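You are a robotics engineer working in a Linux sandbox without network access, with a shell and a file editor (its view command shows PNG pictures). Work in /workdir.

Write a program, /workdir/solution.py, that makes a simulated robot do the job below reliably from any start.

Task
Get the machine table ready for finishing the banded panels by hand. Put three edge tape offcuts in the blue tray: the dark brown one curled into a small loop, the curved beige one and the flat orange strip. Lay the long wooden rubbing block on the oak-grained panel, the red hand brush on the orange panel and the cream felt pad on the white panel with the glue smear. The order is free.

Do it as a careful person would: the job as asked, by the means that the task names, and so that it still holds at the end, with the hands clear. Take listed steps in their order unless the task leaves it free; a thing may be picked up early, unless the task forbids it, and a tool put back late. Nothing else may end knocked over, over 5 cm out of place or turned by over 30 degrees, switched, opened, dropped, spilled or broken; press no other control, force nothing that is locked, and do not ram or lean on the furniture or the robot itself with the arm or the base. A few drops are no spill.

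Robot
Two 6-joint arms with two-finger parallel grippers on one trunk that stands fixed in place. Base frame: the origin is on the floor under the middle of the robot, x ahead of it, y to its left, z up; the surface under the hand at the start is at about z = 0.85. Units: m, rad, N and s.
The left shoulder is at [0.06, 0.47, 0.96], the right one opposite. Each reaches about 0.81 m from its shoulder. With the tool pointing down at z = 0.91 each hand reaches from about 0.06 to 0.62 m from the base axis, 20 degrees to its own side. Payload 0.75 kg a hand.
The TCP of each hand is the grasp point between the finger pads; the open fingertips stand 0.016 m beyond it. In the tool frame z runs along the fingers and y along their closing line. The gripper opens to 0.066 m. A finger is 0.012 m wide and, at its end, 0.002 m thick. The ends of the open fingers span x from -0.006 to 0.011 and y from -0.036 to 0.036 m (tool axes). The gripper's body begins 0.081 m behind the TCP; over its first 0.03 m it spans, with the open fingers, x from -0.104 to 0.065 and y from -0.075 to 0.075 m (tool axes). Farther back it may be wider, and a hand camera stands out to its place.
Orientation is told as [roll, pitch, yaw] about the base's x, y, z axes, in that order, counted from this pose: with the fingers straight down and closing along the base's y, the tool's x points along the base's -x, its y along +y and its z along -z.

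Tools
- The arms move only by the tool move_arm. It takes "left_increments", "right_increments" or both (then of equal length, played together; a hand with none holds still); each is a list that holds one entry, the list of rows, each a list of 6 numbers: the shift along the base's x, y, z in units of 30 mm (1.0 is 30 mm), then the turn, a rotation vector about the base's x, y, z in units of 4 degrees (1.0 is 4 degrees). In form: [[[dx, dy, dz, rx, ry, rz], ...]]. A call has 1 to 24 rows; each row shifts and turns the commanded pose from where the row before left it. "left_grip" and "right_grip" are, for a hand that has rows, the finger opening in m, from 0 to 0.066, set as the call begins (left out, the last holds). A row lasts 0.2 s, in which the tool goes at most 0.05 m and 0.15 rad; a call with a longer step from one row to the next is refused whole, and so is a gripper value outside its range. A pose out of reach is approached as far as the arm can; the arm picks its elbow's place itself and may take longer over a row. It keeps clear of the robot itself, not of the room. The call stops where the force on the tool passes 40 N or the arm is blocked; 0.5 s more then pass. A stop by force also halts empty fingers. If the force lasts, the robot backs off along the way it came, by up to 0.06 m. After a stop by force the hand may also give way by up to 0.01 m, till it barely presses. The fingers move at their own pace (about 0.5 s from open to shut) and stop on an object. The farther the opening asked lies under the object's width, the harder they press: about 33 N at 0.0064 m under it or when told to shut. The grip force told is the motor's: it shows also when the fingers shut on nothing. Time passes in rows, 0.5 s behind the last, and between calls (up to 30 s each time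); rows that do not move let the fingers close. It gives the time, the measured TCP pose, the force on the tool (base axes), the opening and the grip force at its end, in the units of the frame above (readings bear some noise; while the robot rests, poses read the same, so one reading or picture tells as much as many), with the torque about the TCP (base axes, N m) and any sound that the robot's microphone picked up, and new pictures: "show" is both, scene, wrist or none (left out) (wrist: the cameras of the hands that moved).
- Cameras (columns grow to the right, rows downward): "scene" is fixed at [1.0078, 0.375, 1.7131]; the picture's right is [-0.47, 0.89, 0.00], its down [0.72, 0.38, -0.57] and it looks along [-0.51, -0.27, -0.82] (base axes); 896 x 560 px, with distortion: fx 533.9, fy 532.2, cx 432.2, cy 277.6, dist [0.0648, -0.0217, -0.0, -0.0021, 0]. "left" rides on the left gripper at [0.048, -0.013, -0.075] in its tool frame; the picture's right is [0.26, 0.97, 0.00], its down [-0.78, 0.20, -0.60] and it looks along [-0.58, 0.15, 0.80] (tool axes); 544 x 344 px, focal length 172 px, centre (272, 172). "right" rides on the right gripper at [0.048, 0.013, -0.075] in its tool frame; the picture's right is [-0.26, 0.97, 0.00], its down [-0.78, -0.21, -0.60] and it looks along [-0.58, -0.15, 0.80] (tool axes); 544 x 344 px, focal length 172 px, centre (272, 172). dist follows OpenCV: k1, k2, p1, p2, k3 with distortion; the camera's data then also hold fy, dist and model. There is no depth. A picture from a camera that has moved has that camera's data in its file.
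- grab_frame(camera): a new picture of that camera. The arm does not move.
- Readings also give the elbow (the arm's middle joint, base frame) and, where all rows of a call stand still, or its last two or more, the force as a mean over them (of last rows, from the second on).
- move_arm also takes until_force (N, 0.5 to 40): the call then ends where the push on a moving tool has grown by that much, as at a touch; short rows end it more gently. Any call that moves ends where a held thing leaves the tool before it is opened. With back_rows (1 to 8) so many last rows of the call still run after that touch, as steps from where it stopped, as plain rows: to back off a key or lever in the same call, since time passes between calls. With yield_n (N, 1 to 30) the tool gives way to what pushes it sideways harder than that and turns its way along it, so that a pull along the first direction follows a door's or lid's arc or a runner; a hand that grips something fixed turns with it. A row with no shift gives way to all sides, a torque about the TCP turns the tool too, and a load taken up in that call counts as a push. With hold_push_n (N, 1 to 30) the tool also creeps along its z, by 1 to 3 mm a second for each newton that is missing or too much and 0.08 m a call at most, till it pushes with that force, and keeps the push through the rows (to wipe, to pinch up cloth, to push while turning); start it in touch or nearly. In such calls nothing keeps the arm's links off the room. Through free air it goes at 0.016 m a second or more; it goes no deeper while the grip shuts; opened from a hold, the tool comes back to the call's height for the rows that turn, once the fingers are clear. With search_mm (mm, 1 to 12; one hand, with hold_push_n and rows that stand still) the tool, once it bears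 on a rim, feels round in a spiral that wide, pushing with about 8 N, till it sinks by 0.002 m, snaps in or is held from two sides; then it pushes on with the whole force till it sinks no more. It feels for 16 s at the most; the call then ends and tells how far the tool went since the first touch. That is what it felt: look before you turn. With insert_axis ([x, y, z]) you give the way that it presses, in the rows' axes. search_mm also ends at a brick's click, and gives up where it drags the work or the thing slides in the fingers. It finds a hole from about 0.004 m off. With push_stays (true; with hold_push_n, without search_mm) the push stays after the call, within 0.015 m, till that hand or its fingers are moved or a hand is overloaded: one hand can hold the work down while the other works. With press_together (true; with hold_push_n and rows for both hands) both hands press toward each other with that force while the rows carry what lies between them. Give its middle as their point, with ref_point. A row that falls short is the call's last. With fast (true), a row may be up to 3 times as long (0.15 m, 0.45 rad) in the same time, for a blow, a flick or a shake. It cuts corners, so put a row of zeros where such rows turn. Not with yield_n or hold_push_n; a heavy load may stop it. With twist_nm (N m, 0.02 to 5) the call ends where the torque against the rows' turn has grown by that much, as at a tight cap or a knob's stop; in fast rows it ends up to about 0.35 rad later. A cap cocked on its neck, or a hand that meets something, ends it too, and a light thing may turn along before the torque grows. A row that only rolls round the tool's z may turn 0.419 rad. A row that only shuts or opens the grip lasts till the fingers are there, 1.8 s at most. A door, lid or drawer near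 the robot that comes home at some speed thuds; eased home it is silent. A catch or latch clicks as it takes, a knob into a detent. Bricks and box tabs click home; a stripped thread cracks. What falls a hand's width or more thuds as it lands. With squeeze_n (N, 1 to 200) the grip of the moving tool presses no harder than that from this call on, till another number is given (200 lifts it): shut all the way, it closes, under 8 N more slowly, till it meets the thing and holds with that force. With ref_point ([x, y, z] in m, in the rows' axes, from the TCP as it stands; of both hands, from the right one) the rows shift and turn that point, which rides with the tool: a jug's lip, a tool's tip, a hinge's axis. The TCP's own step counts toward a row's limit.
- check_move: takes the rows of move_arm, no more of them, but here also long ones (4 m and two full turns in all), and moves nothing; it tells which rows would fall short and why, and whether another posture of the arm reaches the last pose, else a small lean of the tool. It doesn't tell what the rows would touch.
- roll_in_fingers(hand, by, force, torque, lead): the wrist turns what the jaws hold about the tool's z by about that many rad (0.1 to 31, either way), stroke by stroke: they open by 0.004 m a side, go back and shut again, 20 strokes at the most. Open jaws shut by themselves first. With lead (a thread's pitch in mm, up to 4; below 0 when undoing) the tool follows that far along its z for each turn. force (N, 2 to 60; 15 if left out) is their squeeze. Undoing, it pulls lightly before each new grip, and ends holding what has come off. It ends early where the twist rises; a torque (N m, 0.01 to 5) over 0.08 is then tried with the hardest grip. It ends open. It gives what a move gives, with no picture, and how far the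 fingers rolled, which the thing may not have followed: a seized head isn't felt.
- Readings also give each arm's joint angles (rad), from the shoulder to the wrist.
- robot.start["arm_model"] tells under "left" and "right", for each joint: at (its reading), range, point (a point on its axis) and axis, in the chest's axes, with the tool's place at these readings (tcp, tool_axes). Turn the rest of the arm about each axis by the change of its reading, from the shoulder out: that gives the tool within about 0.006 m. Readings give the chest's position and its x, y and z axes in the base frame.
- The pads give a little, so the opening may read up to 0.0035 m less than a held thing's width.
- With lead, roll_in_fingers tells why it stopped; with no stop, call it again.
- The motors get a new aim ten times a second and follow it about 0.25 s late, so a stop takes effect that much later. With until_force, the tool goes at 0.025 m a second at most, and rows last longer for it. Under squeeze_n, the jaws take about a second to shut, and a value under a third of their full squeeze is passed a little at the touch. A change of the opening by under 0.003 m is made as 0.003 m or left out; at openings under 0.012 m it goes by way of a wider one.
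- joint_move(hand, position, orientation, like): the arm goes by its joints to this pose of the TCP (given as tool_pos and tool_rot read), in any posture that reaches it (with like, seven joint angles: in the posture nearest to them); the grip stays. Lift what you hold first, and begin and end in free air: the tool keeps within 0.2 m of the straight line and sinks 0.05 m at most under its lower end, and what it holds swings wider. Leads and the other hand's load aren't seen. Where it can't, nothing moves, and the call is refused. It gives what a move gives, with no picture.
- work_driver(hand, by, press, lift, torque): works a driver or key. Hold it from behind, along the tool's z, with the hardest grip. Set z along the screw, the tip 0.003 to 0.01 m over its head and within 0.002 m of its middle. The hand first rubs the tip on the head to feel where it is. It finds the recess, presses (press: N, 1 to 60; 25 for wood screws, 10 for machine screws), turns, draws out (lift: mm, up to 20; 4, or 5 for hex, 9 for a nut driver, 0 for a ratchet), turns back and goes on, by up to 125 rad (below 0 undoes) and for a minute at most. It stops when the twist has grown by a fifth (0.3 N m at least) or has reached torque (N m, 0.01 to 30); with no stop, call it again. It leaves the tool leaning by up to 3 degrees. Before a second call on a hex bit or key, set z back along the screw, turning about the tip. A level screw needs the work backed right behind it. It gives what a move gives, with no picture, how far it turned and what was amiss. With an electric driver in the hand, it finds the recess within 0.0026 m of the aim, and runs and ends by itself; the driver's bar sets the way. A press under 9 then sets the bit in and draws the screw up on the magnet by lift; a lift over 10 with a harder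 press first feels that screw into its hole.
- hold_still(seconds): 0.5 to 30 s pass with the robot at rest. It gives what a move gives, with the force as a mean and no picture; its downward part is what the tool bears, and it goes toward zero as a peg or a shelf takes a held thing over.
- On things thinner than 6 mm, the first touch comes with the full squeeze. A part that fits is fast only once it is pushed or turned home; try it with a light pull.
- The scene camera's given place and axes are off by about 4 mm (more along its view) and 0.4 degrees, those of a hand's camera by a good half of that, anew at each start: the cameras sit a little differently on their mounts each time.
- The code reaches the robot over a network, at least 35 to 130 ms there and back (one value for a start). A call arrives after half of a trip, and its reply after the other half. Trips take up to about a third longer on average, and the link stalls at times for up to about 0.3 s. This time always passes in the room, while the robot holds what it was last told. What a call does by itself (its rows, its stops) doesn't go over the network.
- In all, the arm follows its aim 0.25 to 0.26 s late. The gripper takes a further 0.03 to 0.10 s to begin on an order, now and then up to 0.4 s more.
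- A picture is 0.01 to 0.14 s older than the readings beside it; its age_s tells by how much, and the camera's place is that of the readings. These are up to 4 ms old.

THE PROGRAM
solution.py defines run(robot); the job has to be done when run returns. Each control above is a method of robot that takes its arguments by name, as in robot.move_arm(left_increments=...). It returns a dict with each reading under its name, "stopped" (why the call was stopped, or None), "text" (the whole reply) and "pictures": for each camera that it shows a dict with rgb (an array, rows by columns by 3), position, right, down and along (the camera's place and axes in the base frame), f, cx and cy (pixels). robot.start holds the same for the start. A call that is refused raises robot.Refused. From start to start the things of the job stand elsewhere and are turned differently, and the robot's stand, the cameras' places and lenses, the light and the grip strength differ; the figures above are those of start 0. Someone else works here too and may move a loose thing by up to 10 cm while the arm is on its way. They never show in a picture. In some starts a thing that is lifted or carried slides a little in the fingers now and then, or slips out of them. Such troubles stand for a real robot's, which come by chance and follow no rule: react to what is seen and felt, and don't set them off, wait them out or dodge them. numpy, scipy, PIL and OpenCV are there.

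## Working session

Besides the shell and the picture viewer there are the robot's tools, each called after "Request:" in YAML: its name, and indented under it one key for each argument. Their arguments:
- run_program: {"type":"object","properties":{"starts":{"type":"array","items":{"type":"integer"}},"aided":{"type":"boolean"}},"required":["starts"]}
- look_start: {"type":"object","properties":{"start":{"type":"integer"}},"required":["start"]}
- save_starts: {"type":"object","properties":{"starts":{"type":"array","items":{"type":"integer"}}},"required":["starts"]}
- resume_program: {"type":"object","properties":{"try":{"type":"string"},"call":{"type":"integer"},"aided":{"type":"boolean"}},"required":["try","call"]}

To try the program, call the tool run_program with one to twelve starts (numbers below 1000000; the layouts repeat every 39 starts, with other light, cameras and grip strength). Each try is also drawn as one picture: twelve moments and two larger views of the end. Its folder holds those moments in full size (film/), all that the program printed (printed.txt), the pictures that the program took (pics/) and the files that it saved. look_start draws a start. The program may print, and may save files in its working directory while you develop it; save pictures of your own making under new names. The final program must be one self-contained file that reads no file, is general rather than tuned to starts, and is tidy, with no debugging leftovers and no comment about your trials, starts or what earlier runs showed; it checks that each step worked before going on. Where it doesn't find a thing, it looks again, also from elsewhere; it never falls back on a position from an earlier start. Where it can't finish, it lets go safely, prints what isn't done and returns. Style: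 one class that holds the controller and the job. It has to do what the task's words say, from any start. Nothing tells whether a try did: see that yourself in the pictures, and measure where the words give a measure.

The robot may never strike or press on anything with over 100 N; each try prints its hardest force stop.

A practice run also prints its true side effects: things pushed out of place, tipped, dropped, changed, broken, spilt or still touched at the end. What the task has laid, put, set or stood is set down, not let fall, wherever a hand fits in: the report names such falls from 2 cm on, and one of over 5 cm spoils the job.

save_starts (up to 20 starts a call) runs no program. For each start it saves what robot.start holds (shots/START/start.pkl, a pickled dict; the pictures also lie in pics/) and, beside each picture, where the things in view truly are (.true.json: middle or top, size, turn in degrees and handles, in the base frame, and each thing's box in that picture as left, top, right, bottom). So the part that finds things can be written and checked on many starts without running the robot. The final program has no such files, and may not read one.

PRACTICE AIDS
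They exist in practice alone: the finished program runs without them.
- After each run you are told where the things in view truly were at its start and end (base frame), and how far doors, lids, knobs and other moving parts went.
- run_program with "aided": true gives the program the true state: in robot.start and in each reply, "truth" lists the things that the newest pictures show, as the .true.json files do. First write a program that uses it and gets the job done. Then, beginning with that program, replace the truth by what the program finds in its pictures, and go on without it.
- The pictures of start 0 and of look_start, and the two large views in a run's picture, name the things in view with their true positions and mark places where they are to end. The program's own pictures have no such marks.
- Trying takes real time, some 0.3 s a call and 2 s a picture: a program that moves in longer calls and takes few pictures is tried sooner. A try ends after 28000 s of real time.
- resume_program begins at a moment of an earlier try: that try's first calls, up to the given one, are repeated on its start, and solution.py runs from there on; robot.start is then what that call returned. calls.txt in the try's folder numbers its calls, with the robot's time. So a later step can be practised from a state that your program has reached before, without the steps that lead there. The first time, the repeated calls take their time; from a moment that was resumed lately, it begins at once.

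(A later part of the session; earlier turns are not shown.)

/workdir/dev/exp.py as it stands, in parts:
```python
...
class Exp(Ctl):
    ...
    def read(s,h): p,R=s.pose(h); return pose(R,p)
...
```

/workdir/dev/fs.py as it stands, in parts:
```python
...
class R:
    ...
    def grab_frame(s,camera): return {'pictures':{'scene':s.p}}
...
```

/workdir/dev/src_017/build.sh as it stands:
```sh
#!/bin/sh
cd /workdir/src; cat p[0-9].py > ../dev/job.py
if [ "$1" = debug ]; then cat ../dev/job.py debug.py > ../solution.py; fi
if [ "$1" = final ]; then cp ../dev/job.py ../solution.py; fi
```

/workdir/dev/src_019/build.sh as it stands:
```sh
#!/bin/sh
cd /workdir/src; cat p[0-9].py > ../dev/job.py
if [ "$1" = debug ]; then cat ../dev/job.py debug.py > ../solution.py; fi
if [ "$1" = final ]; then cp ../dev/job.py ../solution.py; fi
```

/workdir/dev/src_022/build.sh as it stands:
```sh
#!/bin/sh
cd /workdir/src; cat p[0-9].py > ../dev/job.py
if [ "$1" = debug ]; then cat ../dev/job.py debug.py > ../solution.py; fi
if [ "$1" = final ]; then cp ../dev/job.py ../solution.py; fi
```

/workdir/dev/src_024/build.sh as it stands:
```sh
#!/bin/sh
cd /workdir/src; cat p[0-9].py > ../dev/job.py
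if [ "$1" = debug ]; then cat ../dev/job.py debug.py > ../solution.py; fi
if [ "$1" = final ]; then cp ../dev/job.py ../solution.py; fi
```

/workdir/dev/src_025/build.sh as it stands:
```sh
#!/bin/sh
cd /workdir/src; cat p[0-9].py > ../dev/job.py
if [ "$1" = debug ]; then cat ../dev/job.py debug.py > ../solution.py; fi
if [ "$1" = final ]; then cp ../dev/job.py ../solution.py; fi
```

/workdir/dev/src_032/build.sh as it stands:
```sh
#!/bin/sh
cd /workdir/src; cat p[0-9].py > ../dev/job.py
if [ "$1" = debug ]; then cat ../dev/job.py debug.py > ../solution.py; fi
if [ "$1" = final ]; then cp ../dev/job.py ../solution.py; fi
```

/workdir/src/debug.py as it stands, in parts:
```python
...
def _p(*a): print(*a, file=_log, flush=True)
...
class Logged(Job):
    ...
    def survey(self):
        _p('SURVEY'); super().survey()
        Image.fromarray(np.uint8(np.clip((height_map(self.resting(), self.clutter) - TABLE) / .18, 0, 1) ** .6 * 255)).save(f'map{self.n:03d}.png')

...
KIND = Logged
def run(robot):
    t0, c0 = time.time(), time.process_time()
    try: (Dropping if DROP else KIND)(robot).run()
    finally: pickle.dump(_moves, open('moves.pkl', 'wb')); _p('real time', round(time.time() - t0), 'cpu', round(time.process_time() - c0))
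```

View /workdir/dev/s.png

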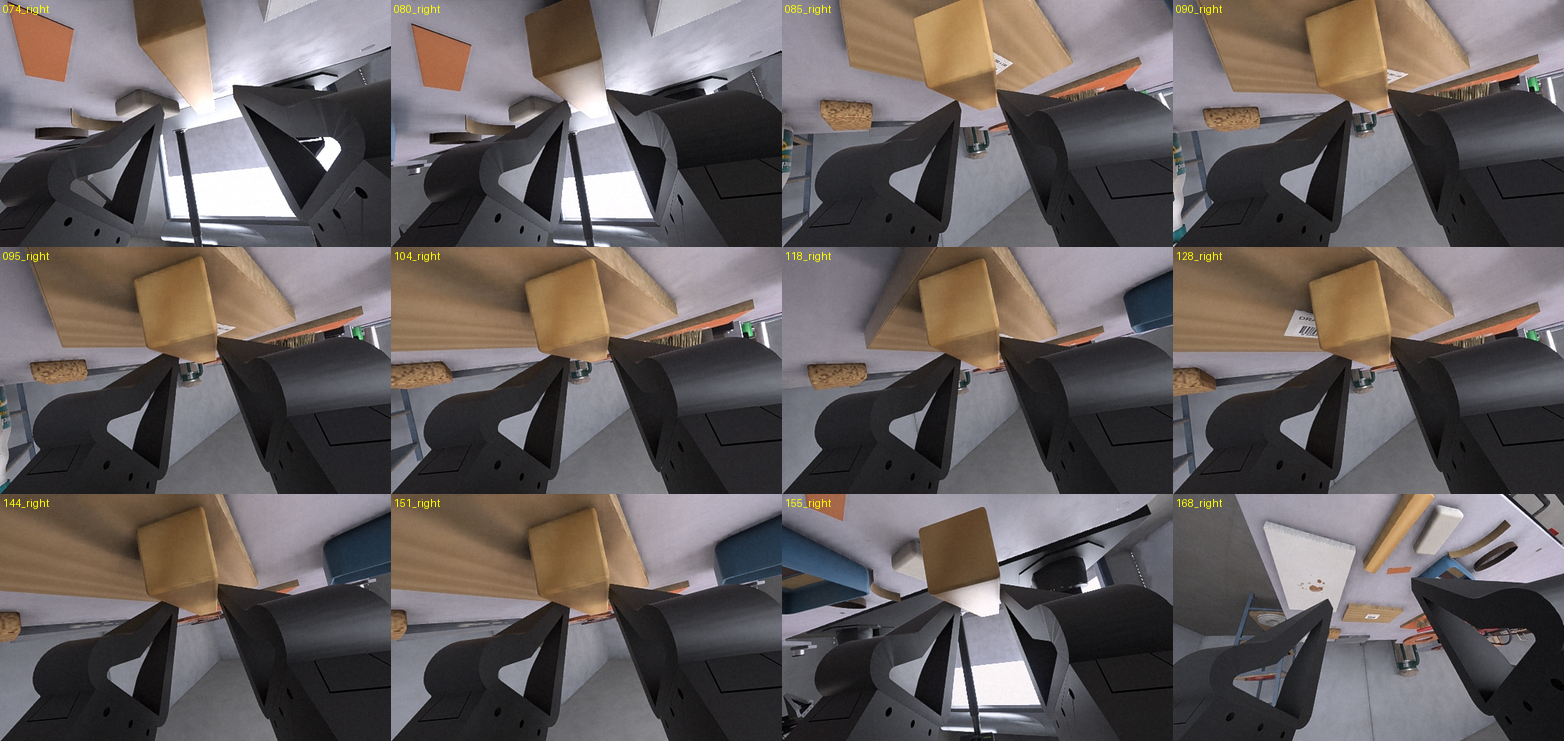

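View /workdir/dev/s2.png

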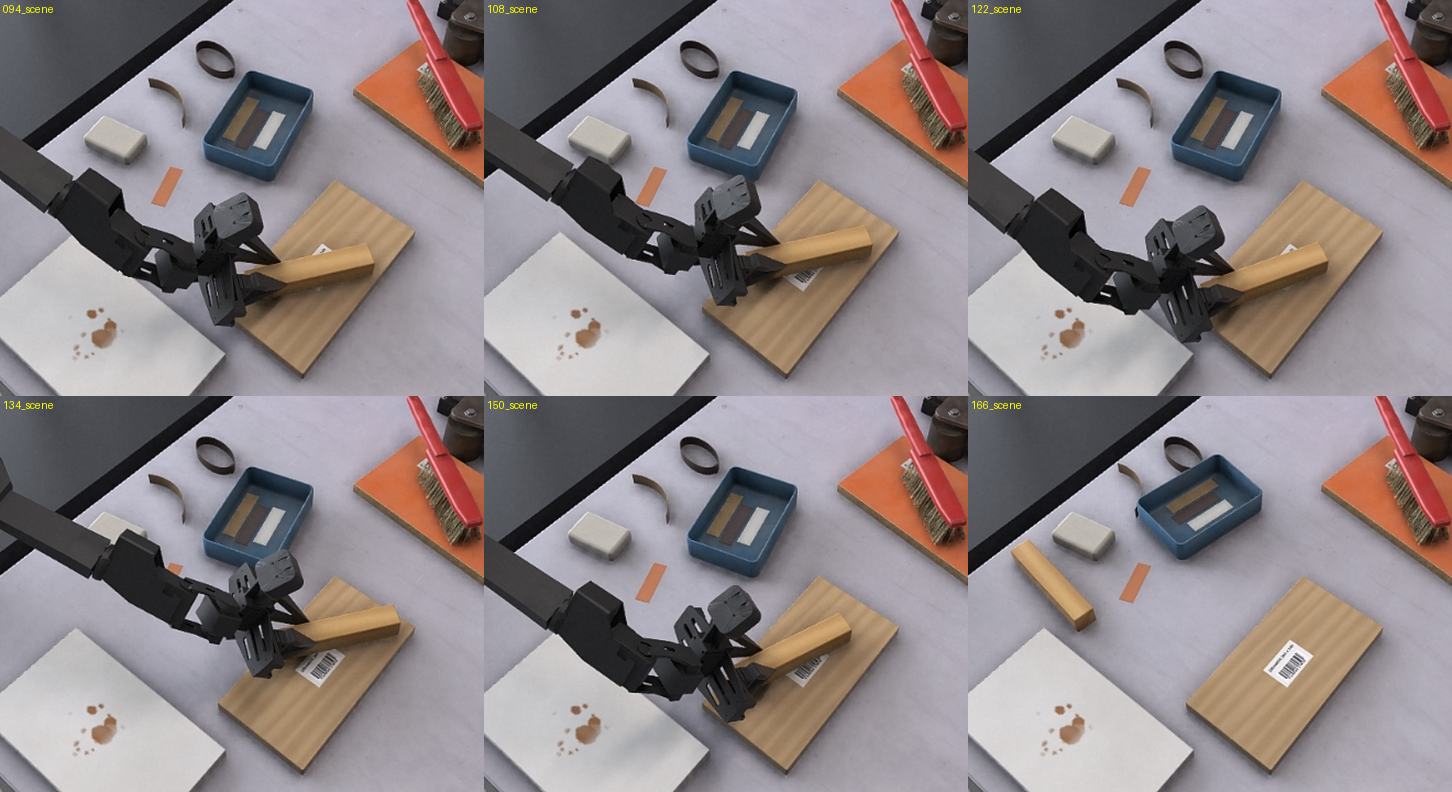

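```bash
cd /workdir && sh src/build.sh debug && tail -12 solution.py | cut -c1-200
```

```text
        self.refused.add(t.name); h = self.held.hand
        spot = plan_laying(self.held, self.tool(h), self.flaws[h][6:], self.choices(t))
        self.travel(h, spot.base.pose @ spot.local @ np.linalg.inv(self.held.grip)); self.held.layings = MOST_LAYINGS
        _p('INJECT refusal', t.name); raise RuntimeError('injected')

DROP = 0
KIND = Logged

def run(robot):
    t0, c0 = time.time(), time.process_time()
    try: (Dropping if DROP else KIND)(robot).run()
    finally: pickle.dump(_moves, open('moves.pkl', 'wb')); _p('real time', round(time.time() - t0), 'cpu', round(time.process_time() - c0))
```

Request:
run_program:
  starts: [227]
  aided: true

```text
start 227: the program ran to its end; ended at 282 s after 189 calls; force stops 0; side effects: none; picture: runs/038_start227/film.png
truly, at the start (base frame, m): curled dark offcut middle [0.311, 0.02, 0.859], turned -12.0 degrees; blue offcut tray middle [0.472, -0.052, 0.872], turned 105.0 degrees; curled tape offcut middle [0.319, -0.1, 0.861], turned -28.0 degrees; wooden rubbing block middle [0.422, -0.304, 0.866], turned 171.0 degrees; oak drawer panel middle [0.695, -0.19, 0.859], turned 90.0 degrees; hand brush middle [0.347, 0.209, 0.889], turned -14.0 degrees; orange shelf panel middle [0.699, 0.174, 0.859], turned 173.0 degrees; hard felt pad middle [0.313, -0.211, 0.862], turned -170.0 degrees; white door panel middle [0.535, -0.44, 0.859], turned 0.0 degrees; tape offcut middle [0.43, -0.218, 0.85], turned -69.0 degrees; tape offcut middle [0.431, -0.05, 0.854], turned 105.0 degrees; tape offcut middle [0.458, -0.055, 0.854], turned 105.0 degrees; tape offcut middle [0.482, -0.04, 0.854],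 turned 105.0 degrees; part label middle [0.695, -0.19, 0.868], turned 90.0 degrees; tool drawer middle [0.362, -0.297, 0.677], slid to 0.0 (shut 0.0, open 0.34); spares drawer middle [0.362, 0.163, 0.677], slid to 0.0 (shut 0.0, open 0.34)
truly, at the end (base frame, m): curled dark offcut middle [0.469, -0.013, 0.864], turned -9.0 degrees; blue offcut tray middle [0.472, -0.052, 0.872], turned 105.0 degrees; curled tape offcut middle [0.442, -0.075, 0.866], turned -86.0 degrees; wooden rubbing block middle [0.695, -0.211, 0.884], turned -127.0 degrees; oak drawer panel middle [0.695, -0.19, 0.859], turned 90.0 degrees; hand brush middle [0.635, 0.201, 0.907], turned -38.0 degrees; orange shelf panel middle [0.699, 0.174, 0.859], turned 173.0 degrees; hard felt pad middle [0.525, -0.441, 0.88], turned 143.0 degrees; white door panel middle [0.535, -0.44, 0.859], turned 0.0 degrees; tape offcut middle [0.49, -0.054, 0.855], turned 16.0 degrees; glue pot lid middle [0.62, 0.44, 0.976], turned to -0.0 degrees (shut 0.0, open 105.0); ring spanner middle [0.433, 0.673, 0.854], turned -155.0 degrees; pressure roller middle [0.63, 0.308, 0.884], turned to 0.0 degrees (shut 0.0, open 360.0); tool drawer middle [0.362, -0.297, 0.677], slid to 0.0 (shut 0.0, open 0.34); shelf label middle [0.625, 0.224, 0.868], turned 173.0 degrees; glue roller middle [0.686, 0.322, 0.884], turned to 0.0 degrees (shut 0.0, open 360.0)
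truly, parts that move: tool drawer slides from 0 (shut) to 340 (open) mm: 0 at the start, 0 to 0 on the way, 0 at the end; spares drawer slides from 0 (shut) to 340 (open) mm: 0 at the start, 0 to 0 on the way, 0 at the end; glue pot lid turns from 0 (shut) to 105 (open) degrees: -0 at the start, -0 to -0 on the way, -0 at the end; pressure roller turns from 0 (shut) to 360 (open) degrees: 0 at the start, 0 to 0 on the way, 0 at the end; main switch turns from 0 (shut) to 60 (open) degrees: 60 at the start, 60 to 60 on the way, 60 at the end; glue roller turns from 0 (shut) to 360 (open) degrees: 0 at the start, 0 to 0 on the way, 0 at the end
Done: all six things are seen in their places.
```

```bash
cd /workdir && cp dev/final_037.py solution.py; awk '/PLAN block/{f=1} f' runs/038_start227/log.txt | grep -v "^    find" | cut -c1-230 | head -70
```

```text
PLAN block c37 cost 3.9 (2.0) right at [47.6 -0.0] tilt 40 open 0.058 
  #11 c42 r t73 z0.976 err[-7.4 -12.4 -7.3][2.8 2.8 -2.9] d5.6/0.6 tra:.85/.4 oak:.96/.5 blo:1.00/.7 whi:.92/.8 str:1.00/.7
    settle x1 miss[-0.6 0.4 0.7][0.5 0.1 0.1] F[0.1, 3.2, 7.5]
  #12 c44 r t76 z0.912 err[-5.8 -15.6 -6.5][2.3 2.4 -4.0] d0.8/0.3 tra:.95/.2 oak:.95/.4 blo:1.00/.9 whi:.93/.6 str:1.00/1.0
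    settle x2 miss[-0.3 -0.7 -1.5][-0.5 0.1 0.3] F[-9.0, -8.4, 2.5]
    closed 0.0313 32.7
  #13 c49 r t82 z0.900 err[-5.6 -15.7 -5.6][2.0 2.3 -4.1] d0.7/0.2 w0.0313 tra:.94/.1 blo:.93/.8 str:1.00/1.0
      load true tilt 0 z [0.877, 0.909] | mine tilt 1 z 0.876 0.910
LAY block c 49
    force [32.4, 8.6, -1.9] c 52 span 0.559
    force [31.9, 7.7, -2.8] c 53 span 0.559
  #14 c53 r t90 z0.919 err[2.8 -10.8 5.1][3.7 -0.4 -2.4] d3.6/1.9 dgrip[2.5 -0.3 0.4][0.5 3.5 0.5] w0.0313 oak:1.00/.4 blo:.99/.8
      load true tilt 4 z [0.889, 0.933] | mine tilt 4 z 0.887 0.930
    force [29.9, 7.7, -4.3] c 54 span 0.544
    settle x4 miss[0.6 -0.3 4.1][0.0 -0.4 -0.2] F[-22.3, -5.2, -0.8]
  #15 c58 r t95 z0.913 err[4.8 -12.2 6.3][3.9 -0.4 -3.2] d1.2/0.5 w0.0313 oak:1.00/.4 blo:.99/.8
      load true tilt 0 z [0.891, 0.924] | mine tilt 1 z 0.889 0.923
    settle x2 miss[0.1 -0.2 0.2][0.2 -0.0 0.0] F[-24.5, -6.1, -0.3]
    force [30.1, 7.1, 0.7] c 63 span 0.559
  #16 c64 r t102 z0.969 err[3.2 -10.5 8.0][4.4 0.1 -2.6] d1.4/0.6 tra:.71/.2 ora:.90/.3 oak:.99/.6 blo:.96/.8
  #17 c65 scene edge 0.2240 -0.2 tra:.78/1.0 ora:.88/.9 oak:.91/1.0 bru:.95/1.0 blo:.76/1.0 whi:1.00/.8 pad:.54/1.0 str:.47/1.0 loo:.97/1.0 cur:.91/1.0
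PLAN pad c65 cost 0.4 (0.1) right at [1.9 0.0] tilt 10 open 0.066 
  #18 c68 r t109 z0.977 err[-7.7 -2.1 -1.1][2.8 2.9 -3.0] d4.3/0.6 tra:.96/.4 oak:.99/.8 blo:.97/1.0 whi:.57/.4 pad:.99/1.0 str:1.00/1.0 loo:.97/.4 cur:1.00/.7
    settle x3 miss[0.4 0.2 -1.1][-0.2 -0.0 0.4] F[1.0, 0.4, -9.0]
  #19 c72 r t114 z0.907 err[-7.4 -4.5 -0.6][2.5 2.6 -3.8] d1.4/0.1 tra:.99/.4 oak:.99/.7 blo:.90/1.0 pad:.95/1.0 str:1.00/1.0 cur:.98/.3
    settle x2 miss[-0.1 -1.0 -1.4][0.2 -0.1 -0.1] F[3.4, 1.8, 8.3]
    closed 0.0442 8.7
  #20 c77 r t121 z0.898 err[-7.5 -4.7 -1.3][2.4 2.4 -3.9] d0.8/0.1 w0.0432 tra:.95/.3 oak:.99/.5 blo:.91/1.0 pad:.58/.7 cur:.97/.2
      load true tilt 1 z [0.878, 0.904] | mine tilt 0 z 0.878 0.903
LAY pad c 77
  #21 c80 r t128 z0.951 err[-4.5 -5.0 -1.9][4.1 0.1 -2.7] d3.6/0.3 w0.0432 oak:.61/.1 whi:1.00/.3 pad:.76/.8
      load true tilt 1 z [0.931, 0.958] | mine tilt 1 z 0.930 0.956
    settle x1 miss[-0.7 -1.0 0.4][-0.2 -0.0 0.3] F[4.2, -0.7, 6.2]
  #22 c82 r t130 z0.904 err[-4.9 -5.6 -2.2][4.0 0.2 -3.3] d0.3/0.1 w0.0432 whi:1.00/.3 pad:.76/.7
      load true tilt 0 z [0.885, 0.91] | mine tilt 0 z 0.884 0.909
    settle x1 miss[0.5 -0.6 -0.2][-0.2 0.0 0.2] F[3.8, -0.1, 6.9]
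  #23 c86 r t136 z0.952 err[-4.2 -4.9 -2.2][4.3 0.3 -2.7] d0.6/0.1 oak:.56/.1 whi:.99/.6 pad:.66/1.0
  #24 c87 scene edge 0.2240 -0.2 tra:.99/1.0 ora:.88/.9 oak:.96/1.0 bru:.95/1.0 blo:.96/1.0 whi:.74/.8 pad:.62/1.0 str:1.00/1.0 loo:.97/1.0 cur:.90/1.0
PLAN strip c87 cost 1.4 (0.2) right at [-19.3 0.0] tilt -0 open 0.04 [('[380.5 -220.5]', 180), ('[236.0 -219.9]', 180)]
  #25 c90 r t144 z0.976 err[-4.3 -2.6 -0.1][3.8 2.2 -2.3] d0.7/0.1 whi:.83/.3 pad:.69/.9 str:1.00/1.0
    settle x3 miss[0.7 0.3 0.6][-0.2 -0.0 -0.4] F[-8.2, -6.6, -2.0]
  #26 c94 r t149 z0.883 err[-3.9 -3.0 -0.7][3.4 1.8 -3.5] d1.0/0.2 whi:.94/.1 pad:.85/.8 str:1.00/1.0
    settle x2 miss[0.2 -0.4 -1.5][-0.3 0.4 0.0] F[-15.4, -11.6, -0.1]
    closed 0.0219 9.8
  #27 c100 r t159 z0.866 err[-3.4 -4.2 -0.1][3.1 1.7 -3.9] d1.1/0.2 dgrip[3.5 -0.0 0.2][0.1 2.1 -0.1] w0.0219 oak:.99/.2 blo:.79/.4 str:1.00/.7
      load true tilt 4 z [0.85, 0.852] | mine tilt 4 z 0.850 0.853
      overhang -129.7
  #28 c102 r t163 z0.867 err[-5.0 -2.4 0.1][2.4 2.2 -4.4] d0.0/0.0 dgrip[17.4 0.0 -0.0][0.1 0.0 0.0] w0.0219 oak:.99/.2 blo:.79/.4 str:.98/.7
      load true tilt 3 z [0.85, 0.852] | mine tilt 4 z 0.851 0.854
      overhang -19.0
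  #29 c104 r t166 z0.867 err[-5.7 -2.0 0.1][2.2 2.4 -4.4] d0.0/0.0 w0.0219 oak:.99/.2 blo:.79/.4 str:.98/.7
      load true tilt 3 z [0.85, 0.852] | mine tilt 3 z 0.851 0.854
      overhang 22.1
  #30 c108 r t170 z0.912 err[-7.2 -1.6 -1.2][2.2 2.7 -3.9] d1.3/0.2 oak:1.00/.4 blo:.90/.8 whi:1.00/.2 str:1.00/1.0
  #31 c109 scene edge 0.2240 -0.2 tra:.99/1.0 ora:.89/.9 oak:.95/1.0 bru:.96/1.0 blo:.96/1.0 whi:1.00/.8 pad:.79/1.0 str:.99/1.0 loo:.98/1.0 cur:.90/1.0
PLAN strip c109 cost 1.0 (0.1) right at [25.9 0.0] tilt 15 open 0.04 
  #32 c112 r t176 z0.977 err[-9.6 -4.0 -5.0][1.5 3.5 -3.1] d0.8/0.2 oak:1.00/.4 blo:.93/.9 whi:.99/.3 str:1.00/1.0 loo:.99/.4 cur:.90/.4
    settle x2 miss[-0.0 0.8 -0.6][-0.0 0.0 0.2] F[1.6, 1.5, 6.1]
  #33 c115 r t180 z0.883 err[-7.3 -6.5 -4.2][1.2 2.8 -4.3] d0.5/0.1 oak:.96/.4 blo:.95/.9 whi:.97/.3 str:1.00/1.0
    settle x1 miss[-1.7 -0.8 0.2][0.1 0.0 0.1] F[0.5, 2.1, 6.5]
    closed 0.0216 10.5
  #34 c119 r t185 z0.892 err[-7.9 -6.3 -4.0][1.1 2.9 -4.2] d0.3/0.1 dgrip[-0.5 -0.4 -0.2][-0.3 14.5 0.6] w0.0216 oak:.97/.3 blo:.96/.5 str:.97/.5
      load true tilt 18 z [0.866, 0.884] | mine tilt 15 z 0.867 0.886
LAY strip c 119
  #35 c122 r t192 z0.941 err[-0.6 -6.2 -3.7][2.5 2.8 -2.7] d4.3/0.2 w0.0216 tra:.81/.4 oak:.84/.2 whi:.95/.1 str:.96/.5
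      load true tilt 10 z [0.924, 0.935] | mine tilt 5 z 0.926 0.933
    settle x3 miss[1.1 -0.4 0.5][-0.1 -0.0 -0.2] F[-13.2, -16.4, 0.3]
  #36 c126 r t197 z0.893 err[-1.7 -7.0 -3.5][1.9 2.7 -3.2] d1.7/0.6 w0.0216 tra:.83/.4 oak:.98/.2 str:.98/.5
      load true tilt 9 z [0.877, 0.888] | mine tilt 4 z 0.879 0.885
    settle x3 miss[0.9 1.4 0.9][0.2 -0.2 0.1] F[-6.9, -11.3, -1.1]
```

```bash
cd /workdir && awk '$1>=36 && $1<=135 {printf "%s:%s%s ", $1,$2,(substr($4,1,1)=="g"?"G":"")}' runs/037_start227/calls.txt; echo; python - <<'E'
import re
s=open('/workdir/src/debug.py').read()
if 'PRELAID' not in s:
    s=s.replace("""DROP = 0
""","""PRELAID = set()
DROP = 0
""").replace("""    try: (Dropping if DROP else KIND)(robot).run()""","""    job = (Dropping if DROP else KIND)(robot); job.laid |= PRELAID; job.taken |= PRELAID
    try: job.run()""")
    open('/workdir/src/debug.py','w').write(s)
E
sed -n 700,800p solution.py
```

```text
36:59.6 37:59.9G 38:67.3 39:68.3 40:73.9 41:74.7 42:75.5 43:77.5 44:78.4 45:79.4 46:80.2 47:81.6 48:83.4 49:87.8 50:88.6 51:88.7G 52:90.2 53:91.2 54:91.7G 55:99.1 56:99.9 57:100.7 58:102.6 59:103.4 60:104.2 61:105.8 62:107.4 63:108.6 64:109.4 65:110.1 66:116.2 67:118.2 68:119.2 69:119.9 70:121.4 71:122.4 72:123.4 73:124.2 74:125.5 75:126.2 76:127.0 77:127.1G 78:128.3 79:130.2 80:131.2 81:131.9 82:133.0 83:133.8 84:134.8 85:135.6 86:136.3 87:137.6 88:138.4 89:139.2 90:139.3G 91:140.4 92:142.7 93:143.9 94:144.7 95:145.6 96:146.4 97:147.2 98:147.9 99:148.7 100:149.8 101:150.6 102:151.6 103:151.7G 104:152.9 105:155.4 106:156.2 107:157.0 108:158.2 109:159.0 110:160.1 111:161.1 112:161.9 113:162.8 114:162.9G 115:164.3 116:166.6 117:167.6 118:168.4 119:169.6 120:170.4 121:171.2 122:172.1 123:172.9 124:173.9 125:174.9 126:175.9 127:176.9 128:177.6 129:177.7G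 130:179.0 131:184.9 132:186.0 133:187.0 134:187.9 135:190.6 


def height_map(things, clutter):
    heights = clutter.copy()
    for thing in things:
        for solid in thing.shape.solids:
            corners = apply(thing.pose, solid)
            mask = np.zeros(heights.shape, np.uint8)
            cv2.fillConvexPoly(mask, cv2.convexHull(np.int32(cells(corners)[::-1]).T.copy()), 1)
            heights = np.maximum(heights, mask * np.float32(corners[:, 2].max()))
    return heights


def distance_field(heights, floor):
    """A function that tells how far points are from whatever rises above the floor."""
    levels = np.arange(floor + 0.004, TABLE + 0.25, CELL)
    field = [np.full(heights.shape, 1.0, np.float32)]
    for level in levels:
        beside = cv2.distanceTransform(np.uint8(heights < level), cv2.DIST_L2, 5) * CELL - CELL / 2
        field.append(np.minimum(beside, field[-1] + CELL))
    field = np.array(field[1:])

    def distance(points):
        layers = np.clip((points[..., 2] - levels[0]) / CELL, 0, len(levels) - 1).astype(int)
        return field[(layers,) + cells(points)]

    return distance


def crowding(distances, wanted):
    """The cost of the least of each row of distances being under the wanted one."""
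    least = distances.min(axis=-1)
    return 3 * ramp(least, wanted, 0) ** 2 + 10 * np.mean(distances <= 0, axis=-1) ** 0.3


def clutter_heights(views, things, edge):
    """How high dark or gaudy things that are no part of the job may stand, as far as no view rules it out."""
    columns = at_height(GRID[::4, ::4], TABLE)
    points = columns + np.arange(0.0, 0.18, 0.01)[:, None, None, None] * UP
    filled, seen = np.ones(points.shape[:-1], bool), np.zeros(columns.shape[:-1], bool)
    for view in views:
        red, yellow, light = np.moveaxis(view.tint, -1, 0)
        odd = (light - 3 * np.maximum(red, 0) < -0.65) | (np.hypot(red, yellow) > 0.3)
        odd = np.uint8(odd & (cv2.dilate(silhouettes(view, things), np.ones((9, 9))) == 0))
        odd = cv2.morphologyEx(odd, cv2.MORPH_OPEN, np.ones((3, 3)))
        odd = cv2.morphologyEx(odd, cv2.MORPH_CLOSE, np.ones((25, 25)))
        pixels = project(view, points)
        shown = sample(view.clear, pixels) > 0.99
        filled &= ~shown | (sample(odd, pixels) > 0)
        seen |= shown[0]
    filled[1:] = np.logical_and.accumulate(filled[1:], axis=0)
    tops = 0.01 * filled[1:].sum(axis=0) * (filled[0] & seen & (apply(np.linalg.inv(edge), columns)[..., 0] > 0.03))
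    tops = cv2.morphologyEx(np.float32(tops), cv2.MORPH_OPEN, np.ones((2, 2)))
    return TABLE + cv2.resize(cv2.dilate(tops, np.ones((3, 3))), GRID.shape[1::-1], interpolation=cv2.INTER_NEAREST)


def find_edge(view, guess, reach, length, spin):
    """The pose of the table's near edge, sought round a guess, and how clearly it shows.

    Its x points onto the table and its y runs along the edge.
    """
    red, yellow, light = np.moveaxis(view.tint, -1, 0)
    bare = ramp(np.hypot(red, yellow), 0.06, 0.03) * ramp(light, -0.7, -0.2)
    xs, ys = np.arange(-reach, reach, 0.001), np.linspace(-length, length, 141)
    best = (-np.inf, guess)
    for yaw in np.arange(-spin, spin + 0.001, DEG / 4):
        pixels = project(view, apply(guess @ flat(0, 0, yaw), at_height(combinations(xs, ys), 0)))
        like, shown = (sample(image, pixels).reshape(len(xs), len(ys)) for image in (bare, view.clear))
        shown = (shown[8:] > 0.99) & (shown[:-8] > 0.99)
        rises = sum(like[4 + k:len(xs) - 4 + k] - like[4 - k:len(xs) - 4 - k] for k in range(1, 5)) / 4
        profile = (rises * shown).sum(axis=1) / np.maximum(shown.sum(axis=1), 40) * (1 + 2 * xs[4:-4])
        if profile.max() > best[0]:
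            best = (profile.max(), guess @ flat(0, 0, yaw) @ flat(xs[4 + profile.argmax()], 0, 0))
    return best[1], best[0]


# ---------------------------------------------------------------- choosing grips and places

OVERHANG = 0.022  # how far the flat strip is slid out over the table's edge


def wariness(frames, tried):
    """The cost of the frames being much like those that were tried before."""
    costs = np.zeros(len(frames))
    for other in tried:
        squares = (frames - other) ** 2
        shifts, spins = squares[:, :3, 3].sum(axis=1), squares[:, :3, :3].sum(axis=(1, 2))
        costs += 2 * np.exp(-shifts / 0.02 ** 2 - spins / 0.35 ** 2)
    return costs


def grasps(thing, holds, tips, distance, tried):
    """Ways to take the thing, cheapest first; a way's grasp is the tool's pose in the thing's axes."""
    form = thing.shape
    rows = [(hold, flip, tilt) for hold in holds for flip in (0, np.pi) for tilt in np.arange(-25, 51, 5) * DEG]
    local = np.array([tool_pose(x, y, tips, yaw + flip, tilt) for (x, y, yaw, _), flip, tilt in rows])
    costs = np.array([hold[3] + 1.5 * tilt ** 2 for hold, _, tilt in rows])
    palms = apply(local, PALM_POINTS)
    outside = (np.einsum('gnk,pfk->gnpf', palms, form.planes[..., :3]) + form.planes[..., 3]).max(axis=3).min(axis=2)
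    costs += crowding(np.minimum(outside, palms[..., 2]), 0.02)
    frames = thing.pose @ local
```

```bash
cd /workdir && cat > solution.py <<'E'
def run(robot):
    s = robot.start
    print({k[6:]: v for k, v in s.items() if k.startswith('right_')})
    r = robot.grab_frame(camera='scene')
    for t in r.get('truth', []):
        if 'block' in str(t)[:80] or 'tray' in str(t)[:80]:
            print({k: v for k, v in t.items() if 'box' not in k})
E
```

```text
(no output)
```

Request:
resume_program:
  try: "037_start227"
  call: 75
  aided: true

```text
start 227: the program ran to its end; ended at 126 s after 1 calls; force stops 0; side effects: rubbing block is still touched; picture: runs/039_start227/film.png
truly, at the start (base frame, m): curled dark offcut middle [0.311, 0.02, 0.859], turned -12.0 degrees; blue offcut tray middle [0.472, -0.052, 0.872], turned 105.0 degrees; curled tape offcut middle [0.319, -0.1, 0.861], turned -28.0 degrees; wooden rubbing block middle [0.422, -0.304, 0.866], turned 171.0 degrees; oak drawer panel middle [0.695, -0.19, 0.859], turned 90.0 degrees; hand brush middle [0.347, 0.209, 0.889], turned -14.0 degrees; orange shelf panel middle [0.699, 0.174, 0.859], turned 173.0 degrees; hard felt pad middle [0.313, -0.211, 0.862], turned -170.0 degrees; white door panel middle [0.535, -0.44, 0.859], turned 0.0 degrees; tape offcut middle [0.43, -0.218, 0.85], turned -69.0 degrees; tape offcut middle [0.431, -0.05, 0.854], turned 105.0 degrees; tape offcut middle [0.458, -0.055, 0.854], turned 105.0 degrees; tape offcut middle [0.482, -0.04, 0.854], turned 105.0 degrees; part label middle [0.695, -0.19, 0.868], turned 90.0 degrees; tool drawer middle [0.362, -0.297, 0.677], slid to 0.0 (shut 0.0, open 0.34); spares drawer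 middle [0.362, 0.163, 0.677], slid to 0.0 (shut 0.0, open 0.34)
truly, at the end (base frame, m): curled dark offcut middle [0.311, 0.02, 0.859], turned -12.0 degrees; blue offcut tray middle [0.472, -0.052, 0.872], turned 105.0 degrees; curled tape offcut middle [0.319, -0.1, 0.861], turned -28.0 degrees; wooden rubbing block middle [0.694, -0.213, 0.884], turned 53.0 degrees; oak drawer panel middle [0.695, -0.19, 0.859], turned 90.0 degrees; hand brush middle [0.639, 0.199, 0.907], turned -38.0 degrees; orange shelf panel middle [0.699, 0.174, 0.859], turned 173.0 degrees; hard felt pad middle [0.313, -0.211, 0.862], turned -170.0 degrees; white door panel middle [0.535, -0.44, 0.859], turned 0.0 degrees; tape offcut middle [0.43, -0.218, 0.85], turned -69.0 degrees; part label middle [0.695, -0.19, 0.868], turned 90.0 degrees; tape offcut middle [0.482, -0.04, 0.854], turned 105.0 degrees; tape offcut middle [0.458, -0.055, 0.854], turned 105.0 degrees; sanding block middle [0.955, -0.33, 0.865], turned 0.0 degrees; tape offcut middle [0.431, -0.05, 0.854], turned 105.0 degrees; glue pot lid middle [0.62, 0.44, 0.976], turned to -0.0 degrees (shut 0.0, open 105.0)
truly, parts that move: tool drawer slides from 0 (shut) to 340 (open) mm: 0 at the start, 0 to 0 on the way, 0 at the end; spares drawer slides from 0 (shut) to 340 (open) mm: 0 at the start, 0 to 0 on the way, 0 at the end; glue pot lid turns from 0 (shut) to 105 (open) degrees: -0 at the start, -0 to -0 on the way, -0 at the end; pressure roller turns from 0 (shut) to 360 (open) degrees: 0 at the start, 0 to 0 on the way, 0 at the end; glue roller turns from 0 (shut) to 360 (open) degrees: 0 at the start, 0 to 0 on the way, 0 at the end
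{'tool_pos': [0.6575, -0.2371, 0.8984], 'tool_rot': [-0.089, -0.899, 1.046], 'contact_force': [-4.8, 2.5, 10.3], 'moment': [0.31, -0.26, -0.27], 'width': 0.0313, 'finger_force': 32.4, 'joint angles': [0.209, 0.719, 0.0, 1.279, 1.016, 0.658, -1.478], 'elbow': [0.297, -0.42, 1.1469]}
{'name': 'blue offcut tray', 'centre': [0.472, -0.052, 0.872], 'size': [0.17, 0.12, 0.045], 'yaw': 105.0, 'tilt': 0, 'foot_top_z': [0.85, 0.895]}
{'name': 'wooden rubbing block', 'centre': [0.694, -0.213, 0.884], 'size': [0.17, 0.032, 0.032], 'yaw': 53.0, 'tilt': 0, 'foot_top_z': [0.868, 0.901]}
{'name': 'sanding block', 'centre': [0.955, -0.33, 0.865], 'size': [0.11, 0.062, 0.03], 'yaw': 0.0, 'tilt': 0, 'foot_top_z': [0.85, 0.88]}
```

```bash
cd /workdir && sh src/build.sh debug && sed -i "s/^PRELAID = set()/PRELAID = {'brush'}/" solution.py
```

```text
(no output)
```

Request:
resume_program:
  try: "037_start227"
  call: 50
  aided: true

```text
start 227: the program crashed; ended at 89 s after 1 calls; force stops 0; side effects: none; picture: runs/040_start227/film.png
truly, at the start (base frame, m): curled dark offcut middle [0.311, 0.02, 0.859], turned -12.0 degrees; blue offcut tray middle [0.472, -0.052, 0.872], turned 105.0 degrees; curled tape offcut middle [0.319, -0.1, 0.861], turned -28.0 degrees; wooden rubbing block middle [0.422, -0.304, 0.866], turned 171.0 degrees; oak drawer panel middle [0.695, -0.19, 0.859], turned 90.0 degrees; hand brush middle [0.347, 0.209, 0.889], turned -14.0 degrees; orange shelf panel middle [0.699, 0.174, 0.859], turned 173.0 degrees; hard felt pad middle [0.313, -0.211, 0.862], turned -170.0 degrees; white door panel middle [0.535, -0.44, 0.859], turned 0.0 degrees; tape offcut middle [0.43, -0.218, 0.85], turned -69.0 degrees; tape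 offcut middle [0.431, -0.05, 0.854], turned 105.0 degrees; tape offcut middle [0.458, -0.055, 0.854], turned 105.0 degrees; tape offcut middle [0.482, -0.04, 0.854], turned 105.0 degrees; part label middle [0.695, -0.19, 0.868], turned 90.0 degrees; tool drawer middle [0.362, -0.297, 0.677], slid to 0.0 (shut 0.0, open 0.34); spares drawer middle [0.362, 0.163, 0.677], slid to 0.0 (shut 0.0, open 0.34)
truly, at the end (base frame, m): curled dark offcut middle [0.311, 0.02, 0.859], turned -12.0 degrees; blue offcut tray middle [0.472, -0.052, 0.872], turned 105.0 degrees; curled tape offcut middle [0.319, -0.1, 0.861], turned -28.0 degrees; wooden rubbing block middle [0.346, -0.3, 0.866], turned 171.0 degrees; oak drawer panel middle [0.695, -0.19, 0.859], turned 90.0 degrees; hand brush middle [0.639, 0.199, 0.907], turned -38.0 degrees; orange shelf panel middle [0.699, 0.174, 0.859], turned 173.0 degrees; hard felt pad middle [0.313, -0.211, 0.862], turned -170.0 degrees; white door panel middle [0.535, -0.44, 0.859], turned 0.0 degrees; tape offcut middle [0.43, -0.218, 0.85], turned -69.0 degrees; glue pot lid middle [0.62, 0.44, 0.976], turned to -0.0 degrees (shut 0.0, open 105.0); ring spanner middle [0.433, 0.673, 0.854], turned -155.0 degrees; pressure roller middle [0.63, 0.308, 0.884], turned to 0.0 degrees (shut 0.0, open 360.0); shelf label middle [0.625, 0.224, 0.868], turned 173.0 degrees; tape offcut middle [0.431, -0.05, 0.854], turned 105.0 degrees; glue roller middle [0.686, 0.322, 0.884], turned to 0.0 degrees (shut 0.0, open 360.0)
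truly, parts that move: tool drawer slides from 0 (shut) to 340 (open) mm: 0 at the start, 0 to 0 on the way, 0 at the end; spares drawer slides from 0 (shut) to 340 (open) mm: 0 at the start, 0 to 0 on the way, 0 at the end; glue pot lid turns from 0 (shut) to 105 (open) degrees: -0 at the start, -0 to -0 on the way, -0 at the end; pressure roller turns from 0 (shut) to 360 (open) degrees: 0 at the start, 0 to 0 on the way, 0 at the end; glue roller turns from 0 (shut) to 360 (open) degrees: 0 at the start, 0 to 0 on the way, 0 at the end
Traceback (most recent call last):
  File "solution.py", line 1647, in run
    try: job.run()
         ~~~~~~~^^
  File "solution.py", line 1468, in run
    step()
    ~~~~^^
  File "solution.py", line 1607, in survey
    _p('SURVEY'); super().survey()
                  ~~~~~~~~~~~~~~^^
  File "solution.py", line 1201, in survey
    self.find_doubtful(views)
    ~~~~~~~~~~~~~~~~~~^^^^^^^
  File "solution.py", line 1224, in find_doubtful
    for near in [self.things[name].pose, None] if name in self.laid else [None]:
                 ~~~~~~~~~~~^^^^^^
KeyError: 'brush'
```

```bash
cd /workdir && cp dev/final_037.py solution.py; awk '/PLAN block/{f=1} /PLAN pad/{if(f)exit} f' runs/040_start227/log.txt | grep -v "^    find" | cut -c1-230 | head -40
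```

```text
(no output)
```

```bash
cd /workdir && python - <<'E'
s=open('/workdir/src/debug.py').read()
s=s.replace("job = (Dropping if DROP else KIND)(robot); job.laid |= PRELAID; job.taken |= PRELAID","job = (Dropping if DROP else KIND)(robot)")
s=s.replace("""        _p('SURVEY'); super().survey()
""","""        _p('SURVEY'); super().survey(); self.laid |= PRELAID & set(self.things); self.taken |= self.laid
""")
open('/workdir/src/debug.py','w').write(s)
E
sh src/build.sh debug && sed -i "s/^PRELAID = set()/PRELAID = {'brush'}/" solution.py
```

```text
(no output)
```

Request:
resume_program:
  try: "037_start227"
  call: 50
  aided: true

```text
start 227: the program ran to its end; ended at 321 s after 150 calls; force stops 0; side effects: none; picture: runs/041_start227/film.png
truly, at the start (base frame, m): curled dark offcut middle [0.311, 0.02, 0.859], turned -12.0 degrees; blue offcut tray middle [0.472, -0.052, 0.872], turned 105.0 degrees; curled tape offcut middle [0.319, -0.1, 0.861], turned -28.0 degrees; wooden rubbing block middle [0.422, -0.304, 0.866], turned 171.0 degrees; oak drawer panel middle [0.695, -0.19, 0.859], turned 90.0 degrees; hand brush middle [0.347, 0.209, 0.889], turned -14.0 degrees; orange shelf panel middle [0.699, 0.174, 0.859], turned 173.0 degrees; hard felt pad middle [0.313, -0.211, 0.862], turned -170.0 degrees; white door panel middle [0.535, -0.44, 0.859], turned 0.0 degrees; tape offcut middle [0.43, -0.218, 0.85], turned -69.0 degrees; tape offcut middle [0.431, -0.05, 0.854], turned 105.0 degrees; tape offcut middle [0.458, -0.055, 0.854], turned 105.0 degrees; tape offcut middle [0.482, -0.04, 0.854], turned 105.0 degrees; part label middle [0.695, -0.19, 0.868], turned 90.0 degrees; tool drawer middle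 [0.362, -0.297, 0.677], slid to 0.0 (shut 0.0, open 0.34); spares drawer middle [0.362, 0.163, 0.677], slid to 0.0 (shut 0.0, open 0.34)
truly, at the end (base frame, m): curled dark offcut middle [0.469, -0.013, 0.864], turned -9.0 degrees; blue offcut tray middle [0.472, -0.052, 0.872], turned 105.0 degrees; curled tape offcut middle [0.442, -0.077, 0.866], turned -87.0 degrees; wooden rubbing block middle [0.695, -0.21, 0.884], turned 53.0 degrees; oak drawer panel middle [0.695, -0.19, 0.859], turned 90.0 degrees; hand brush middle [0.639, 0.199, 0.907], turned -38.0 degrees; orange shelf panel middle [0.699, 0.174, 0.859], turned 173.0 degrees; hard felt pad middle [0.534, -0.44, 0.88], turned -172.0 degrees; white door panel middle [0.535, -0.44, 0.859], turned 0.0 degrees; tape offcut middle [0.489, -0.063, 0.855], turned 15.0 degrees; glue pot lid middle [0.62, 0.44, 0.976], turned to -0.0 degrees (shut 0.0, open 105.0); ring spanner middle [0.433, 0.673, 0.854], turned -155.0 degrees; pressure roller middle [0.63, 0.308, 0.884], turned to 0.0 degrees (shut 0.0, open 360.0); tool drawer middle [0.362, -0.297, 0.677], slid to 0.0 (shut 0.0, open 0.34); shelf label middle [0.625, 0.224, 0.868], turned 173.0 degrees; glue roller middle [0.686, 0.322, 0.884], turned to 0.0 degrees (shut 0.0, open 360.0)
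truly, parts that move: tool drawer slides from 0 (shut) to 340 (open) mm: 0 at the start, 0 to 0 on the way, 0 at the end; spares drawer slides from 0 (shut) to 340 (open) mm: 0 at the start, 0 to 0 on the way, 0 at the end; glue pot lid turns from 0 (shut) to 105 (open) degrees: -0 at the start, -0 to -0 on the way, -0 at the end; pressure roller turns from 0 (shut) to 360 (open) degrees: 0 at the start, 0 to 0 on the way, 0 at the end; glue roller turns from 0 (shut) to 360 (open) degrees: 0 at the start, 0 to 0 on the way, 0 at the end
Done: all six things are seen in their places.
```

```bash
cd /workdir && cp dev/final_037.py solution.py; awk '/PLAN block/{f=1} /PLAN pad/{if(f)exit} f' runs/041_start227/log.txt | grep -v "^    find" | cut -c1-230 | head -40
```

```text
PLAN block c4 cost 4.3 (2.9) right at [-48.3 0.0] tilt 45 open 0.058 
  #4 c7 r t113 z0.973 err[2.7 -0.9 5.4][4.4 0.8 -2.6] d3.3/1.0 tra:.76/.3 blo:.99/.7 pad:.87/1.0 str:.98/.3 loo:1.00/1.0 cur:.98/1.0
    settle x2 miss[0.0 -0.1 -0.3][-0.1 -0.1 0.1] F[-19.4, -7.5, -0.3]
  #5 c10 r t116 z0.910 err[0.4 0.1 3.8][4.1 0.9 -3.4] d2.3/0.2 blo:.68/.9 pad:.90/.7 str:1.00/1.0 loo:.93/.4 cur:.84/.8
    settle x1 miss[-1.1 -1.1 0.8][-0.1 -0.2 -0.5] F[4.8, 2.1, 5.6]
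    closed 0.0313 33.0
  #6 c15 r t122 z0.905 err[0.1 0.2 3.7][4.2 0.8 -3.6] d0.4/0.2 w0.0313 tra:.88/.3 blo:.27/.8 pad:.79/.3 str:1.00/1.0 loo:.99/.3 cur:.80/.6
      load true tilt 0 z [0.88, 0.914] | mine tilt 0 z 0.880 0.914
LAY block c 15
    force [31.9, 8.2, -2.1] c 18 span 0.552
    force [31.5, 7.9, -2.8] c 19 span 0.552
  #7 c19 r t132 z0.946 err[4.9 -13.0 8.1][4.4 0.4 -3.0] d1.6/0.6 w0.0313 ora:.86/.2 oak:.99/.5 blo:.98/.8
      load true tilt 1 z [0.921, 0.955] | mine tilt 1 z 0.920 0.955
    settle x2 miss[-0.2 0.7 -1.4][0.2 0.1 0.1] F[-25.5, -6.1, 0.0]
  #8 c22 r t136 z0.907 err[5.8 -14.3 8.4][4.1 0.5 -3.6] d0.7/0.1 w0.0313 oak:1.00/.4 blo:.99/.8
      load true tilt 0 z [0.883, 0.916] | mine tilt 0 z 0.883 0.915
    settle x1 miss[0.1 -0.2 1.3][0.1 -0.0 0.1] F[5.7, 1.9, 5.2]
    force [30.9, 6.6, 1.3] c 26 span 0.553
    force [29.6, 6.0, 0.6] c 27 span 0.553
  #9 c27 r t142 z0.967 err[4.6 -12.7 8.8][4.3 0.6 -2.8] d0.3/0.1 ora:.96/.3 oak:.98/.6 blo:.97/.8
  #10 c28 scene edge 0.2240 -0.2 tra:.77/1.0 ora:.88/.9 oak:.89/1.0 blo:.76/1.0 whi:1.00/.8 pad:.56/1.0 str:.48/1.0 loo:.97/1.0 cur:.90/1.0 bru:.94/1.0
```

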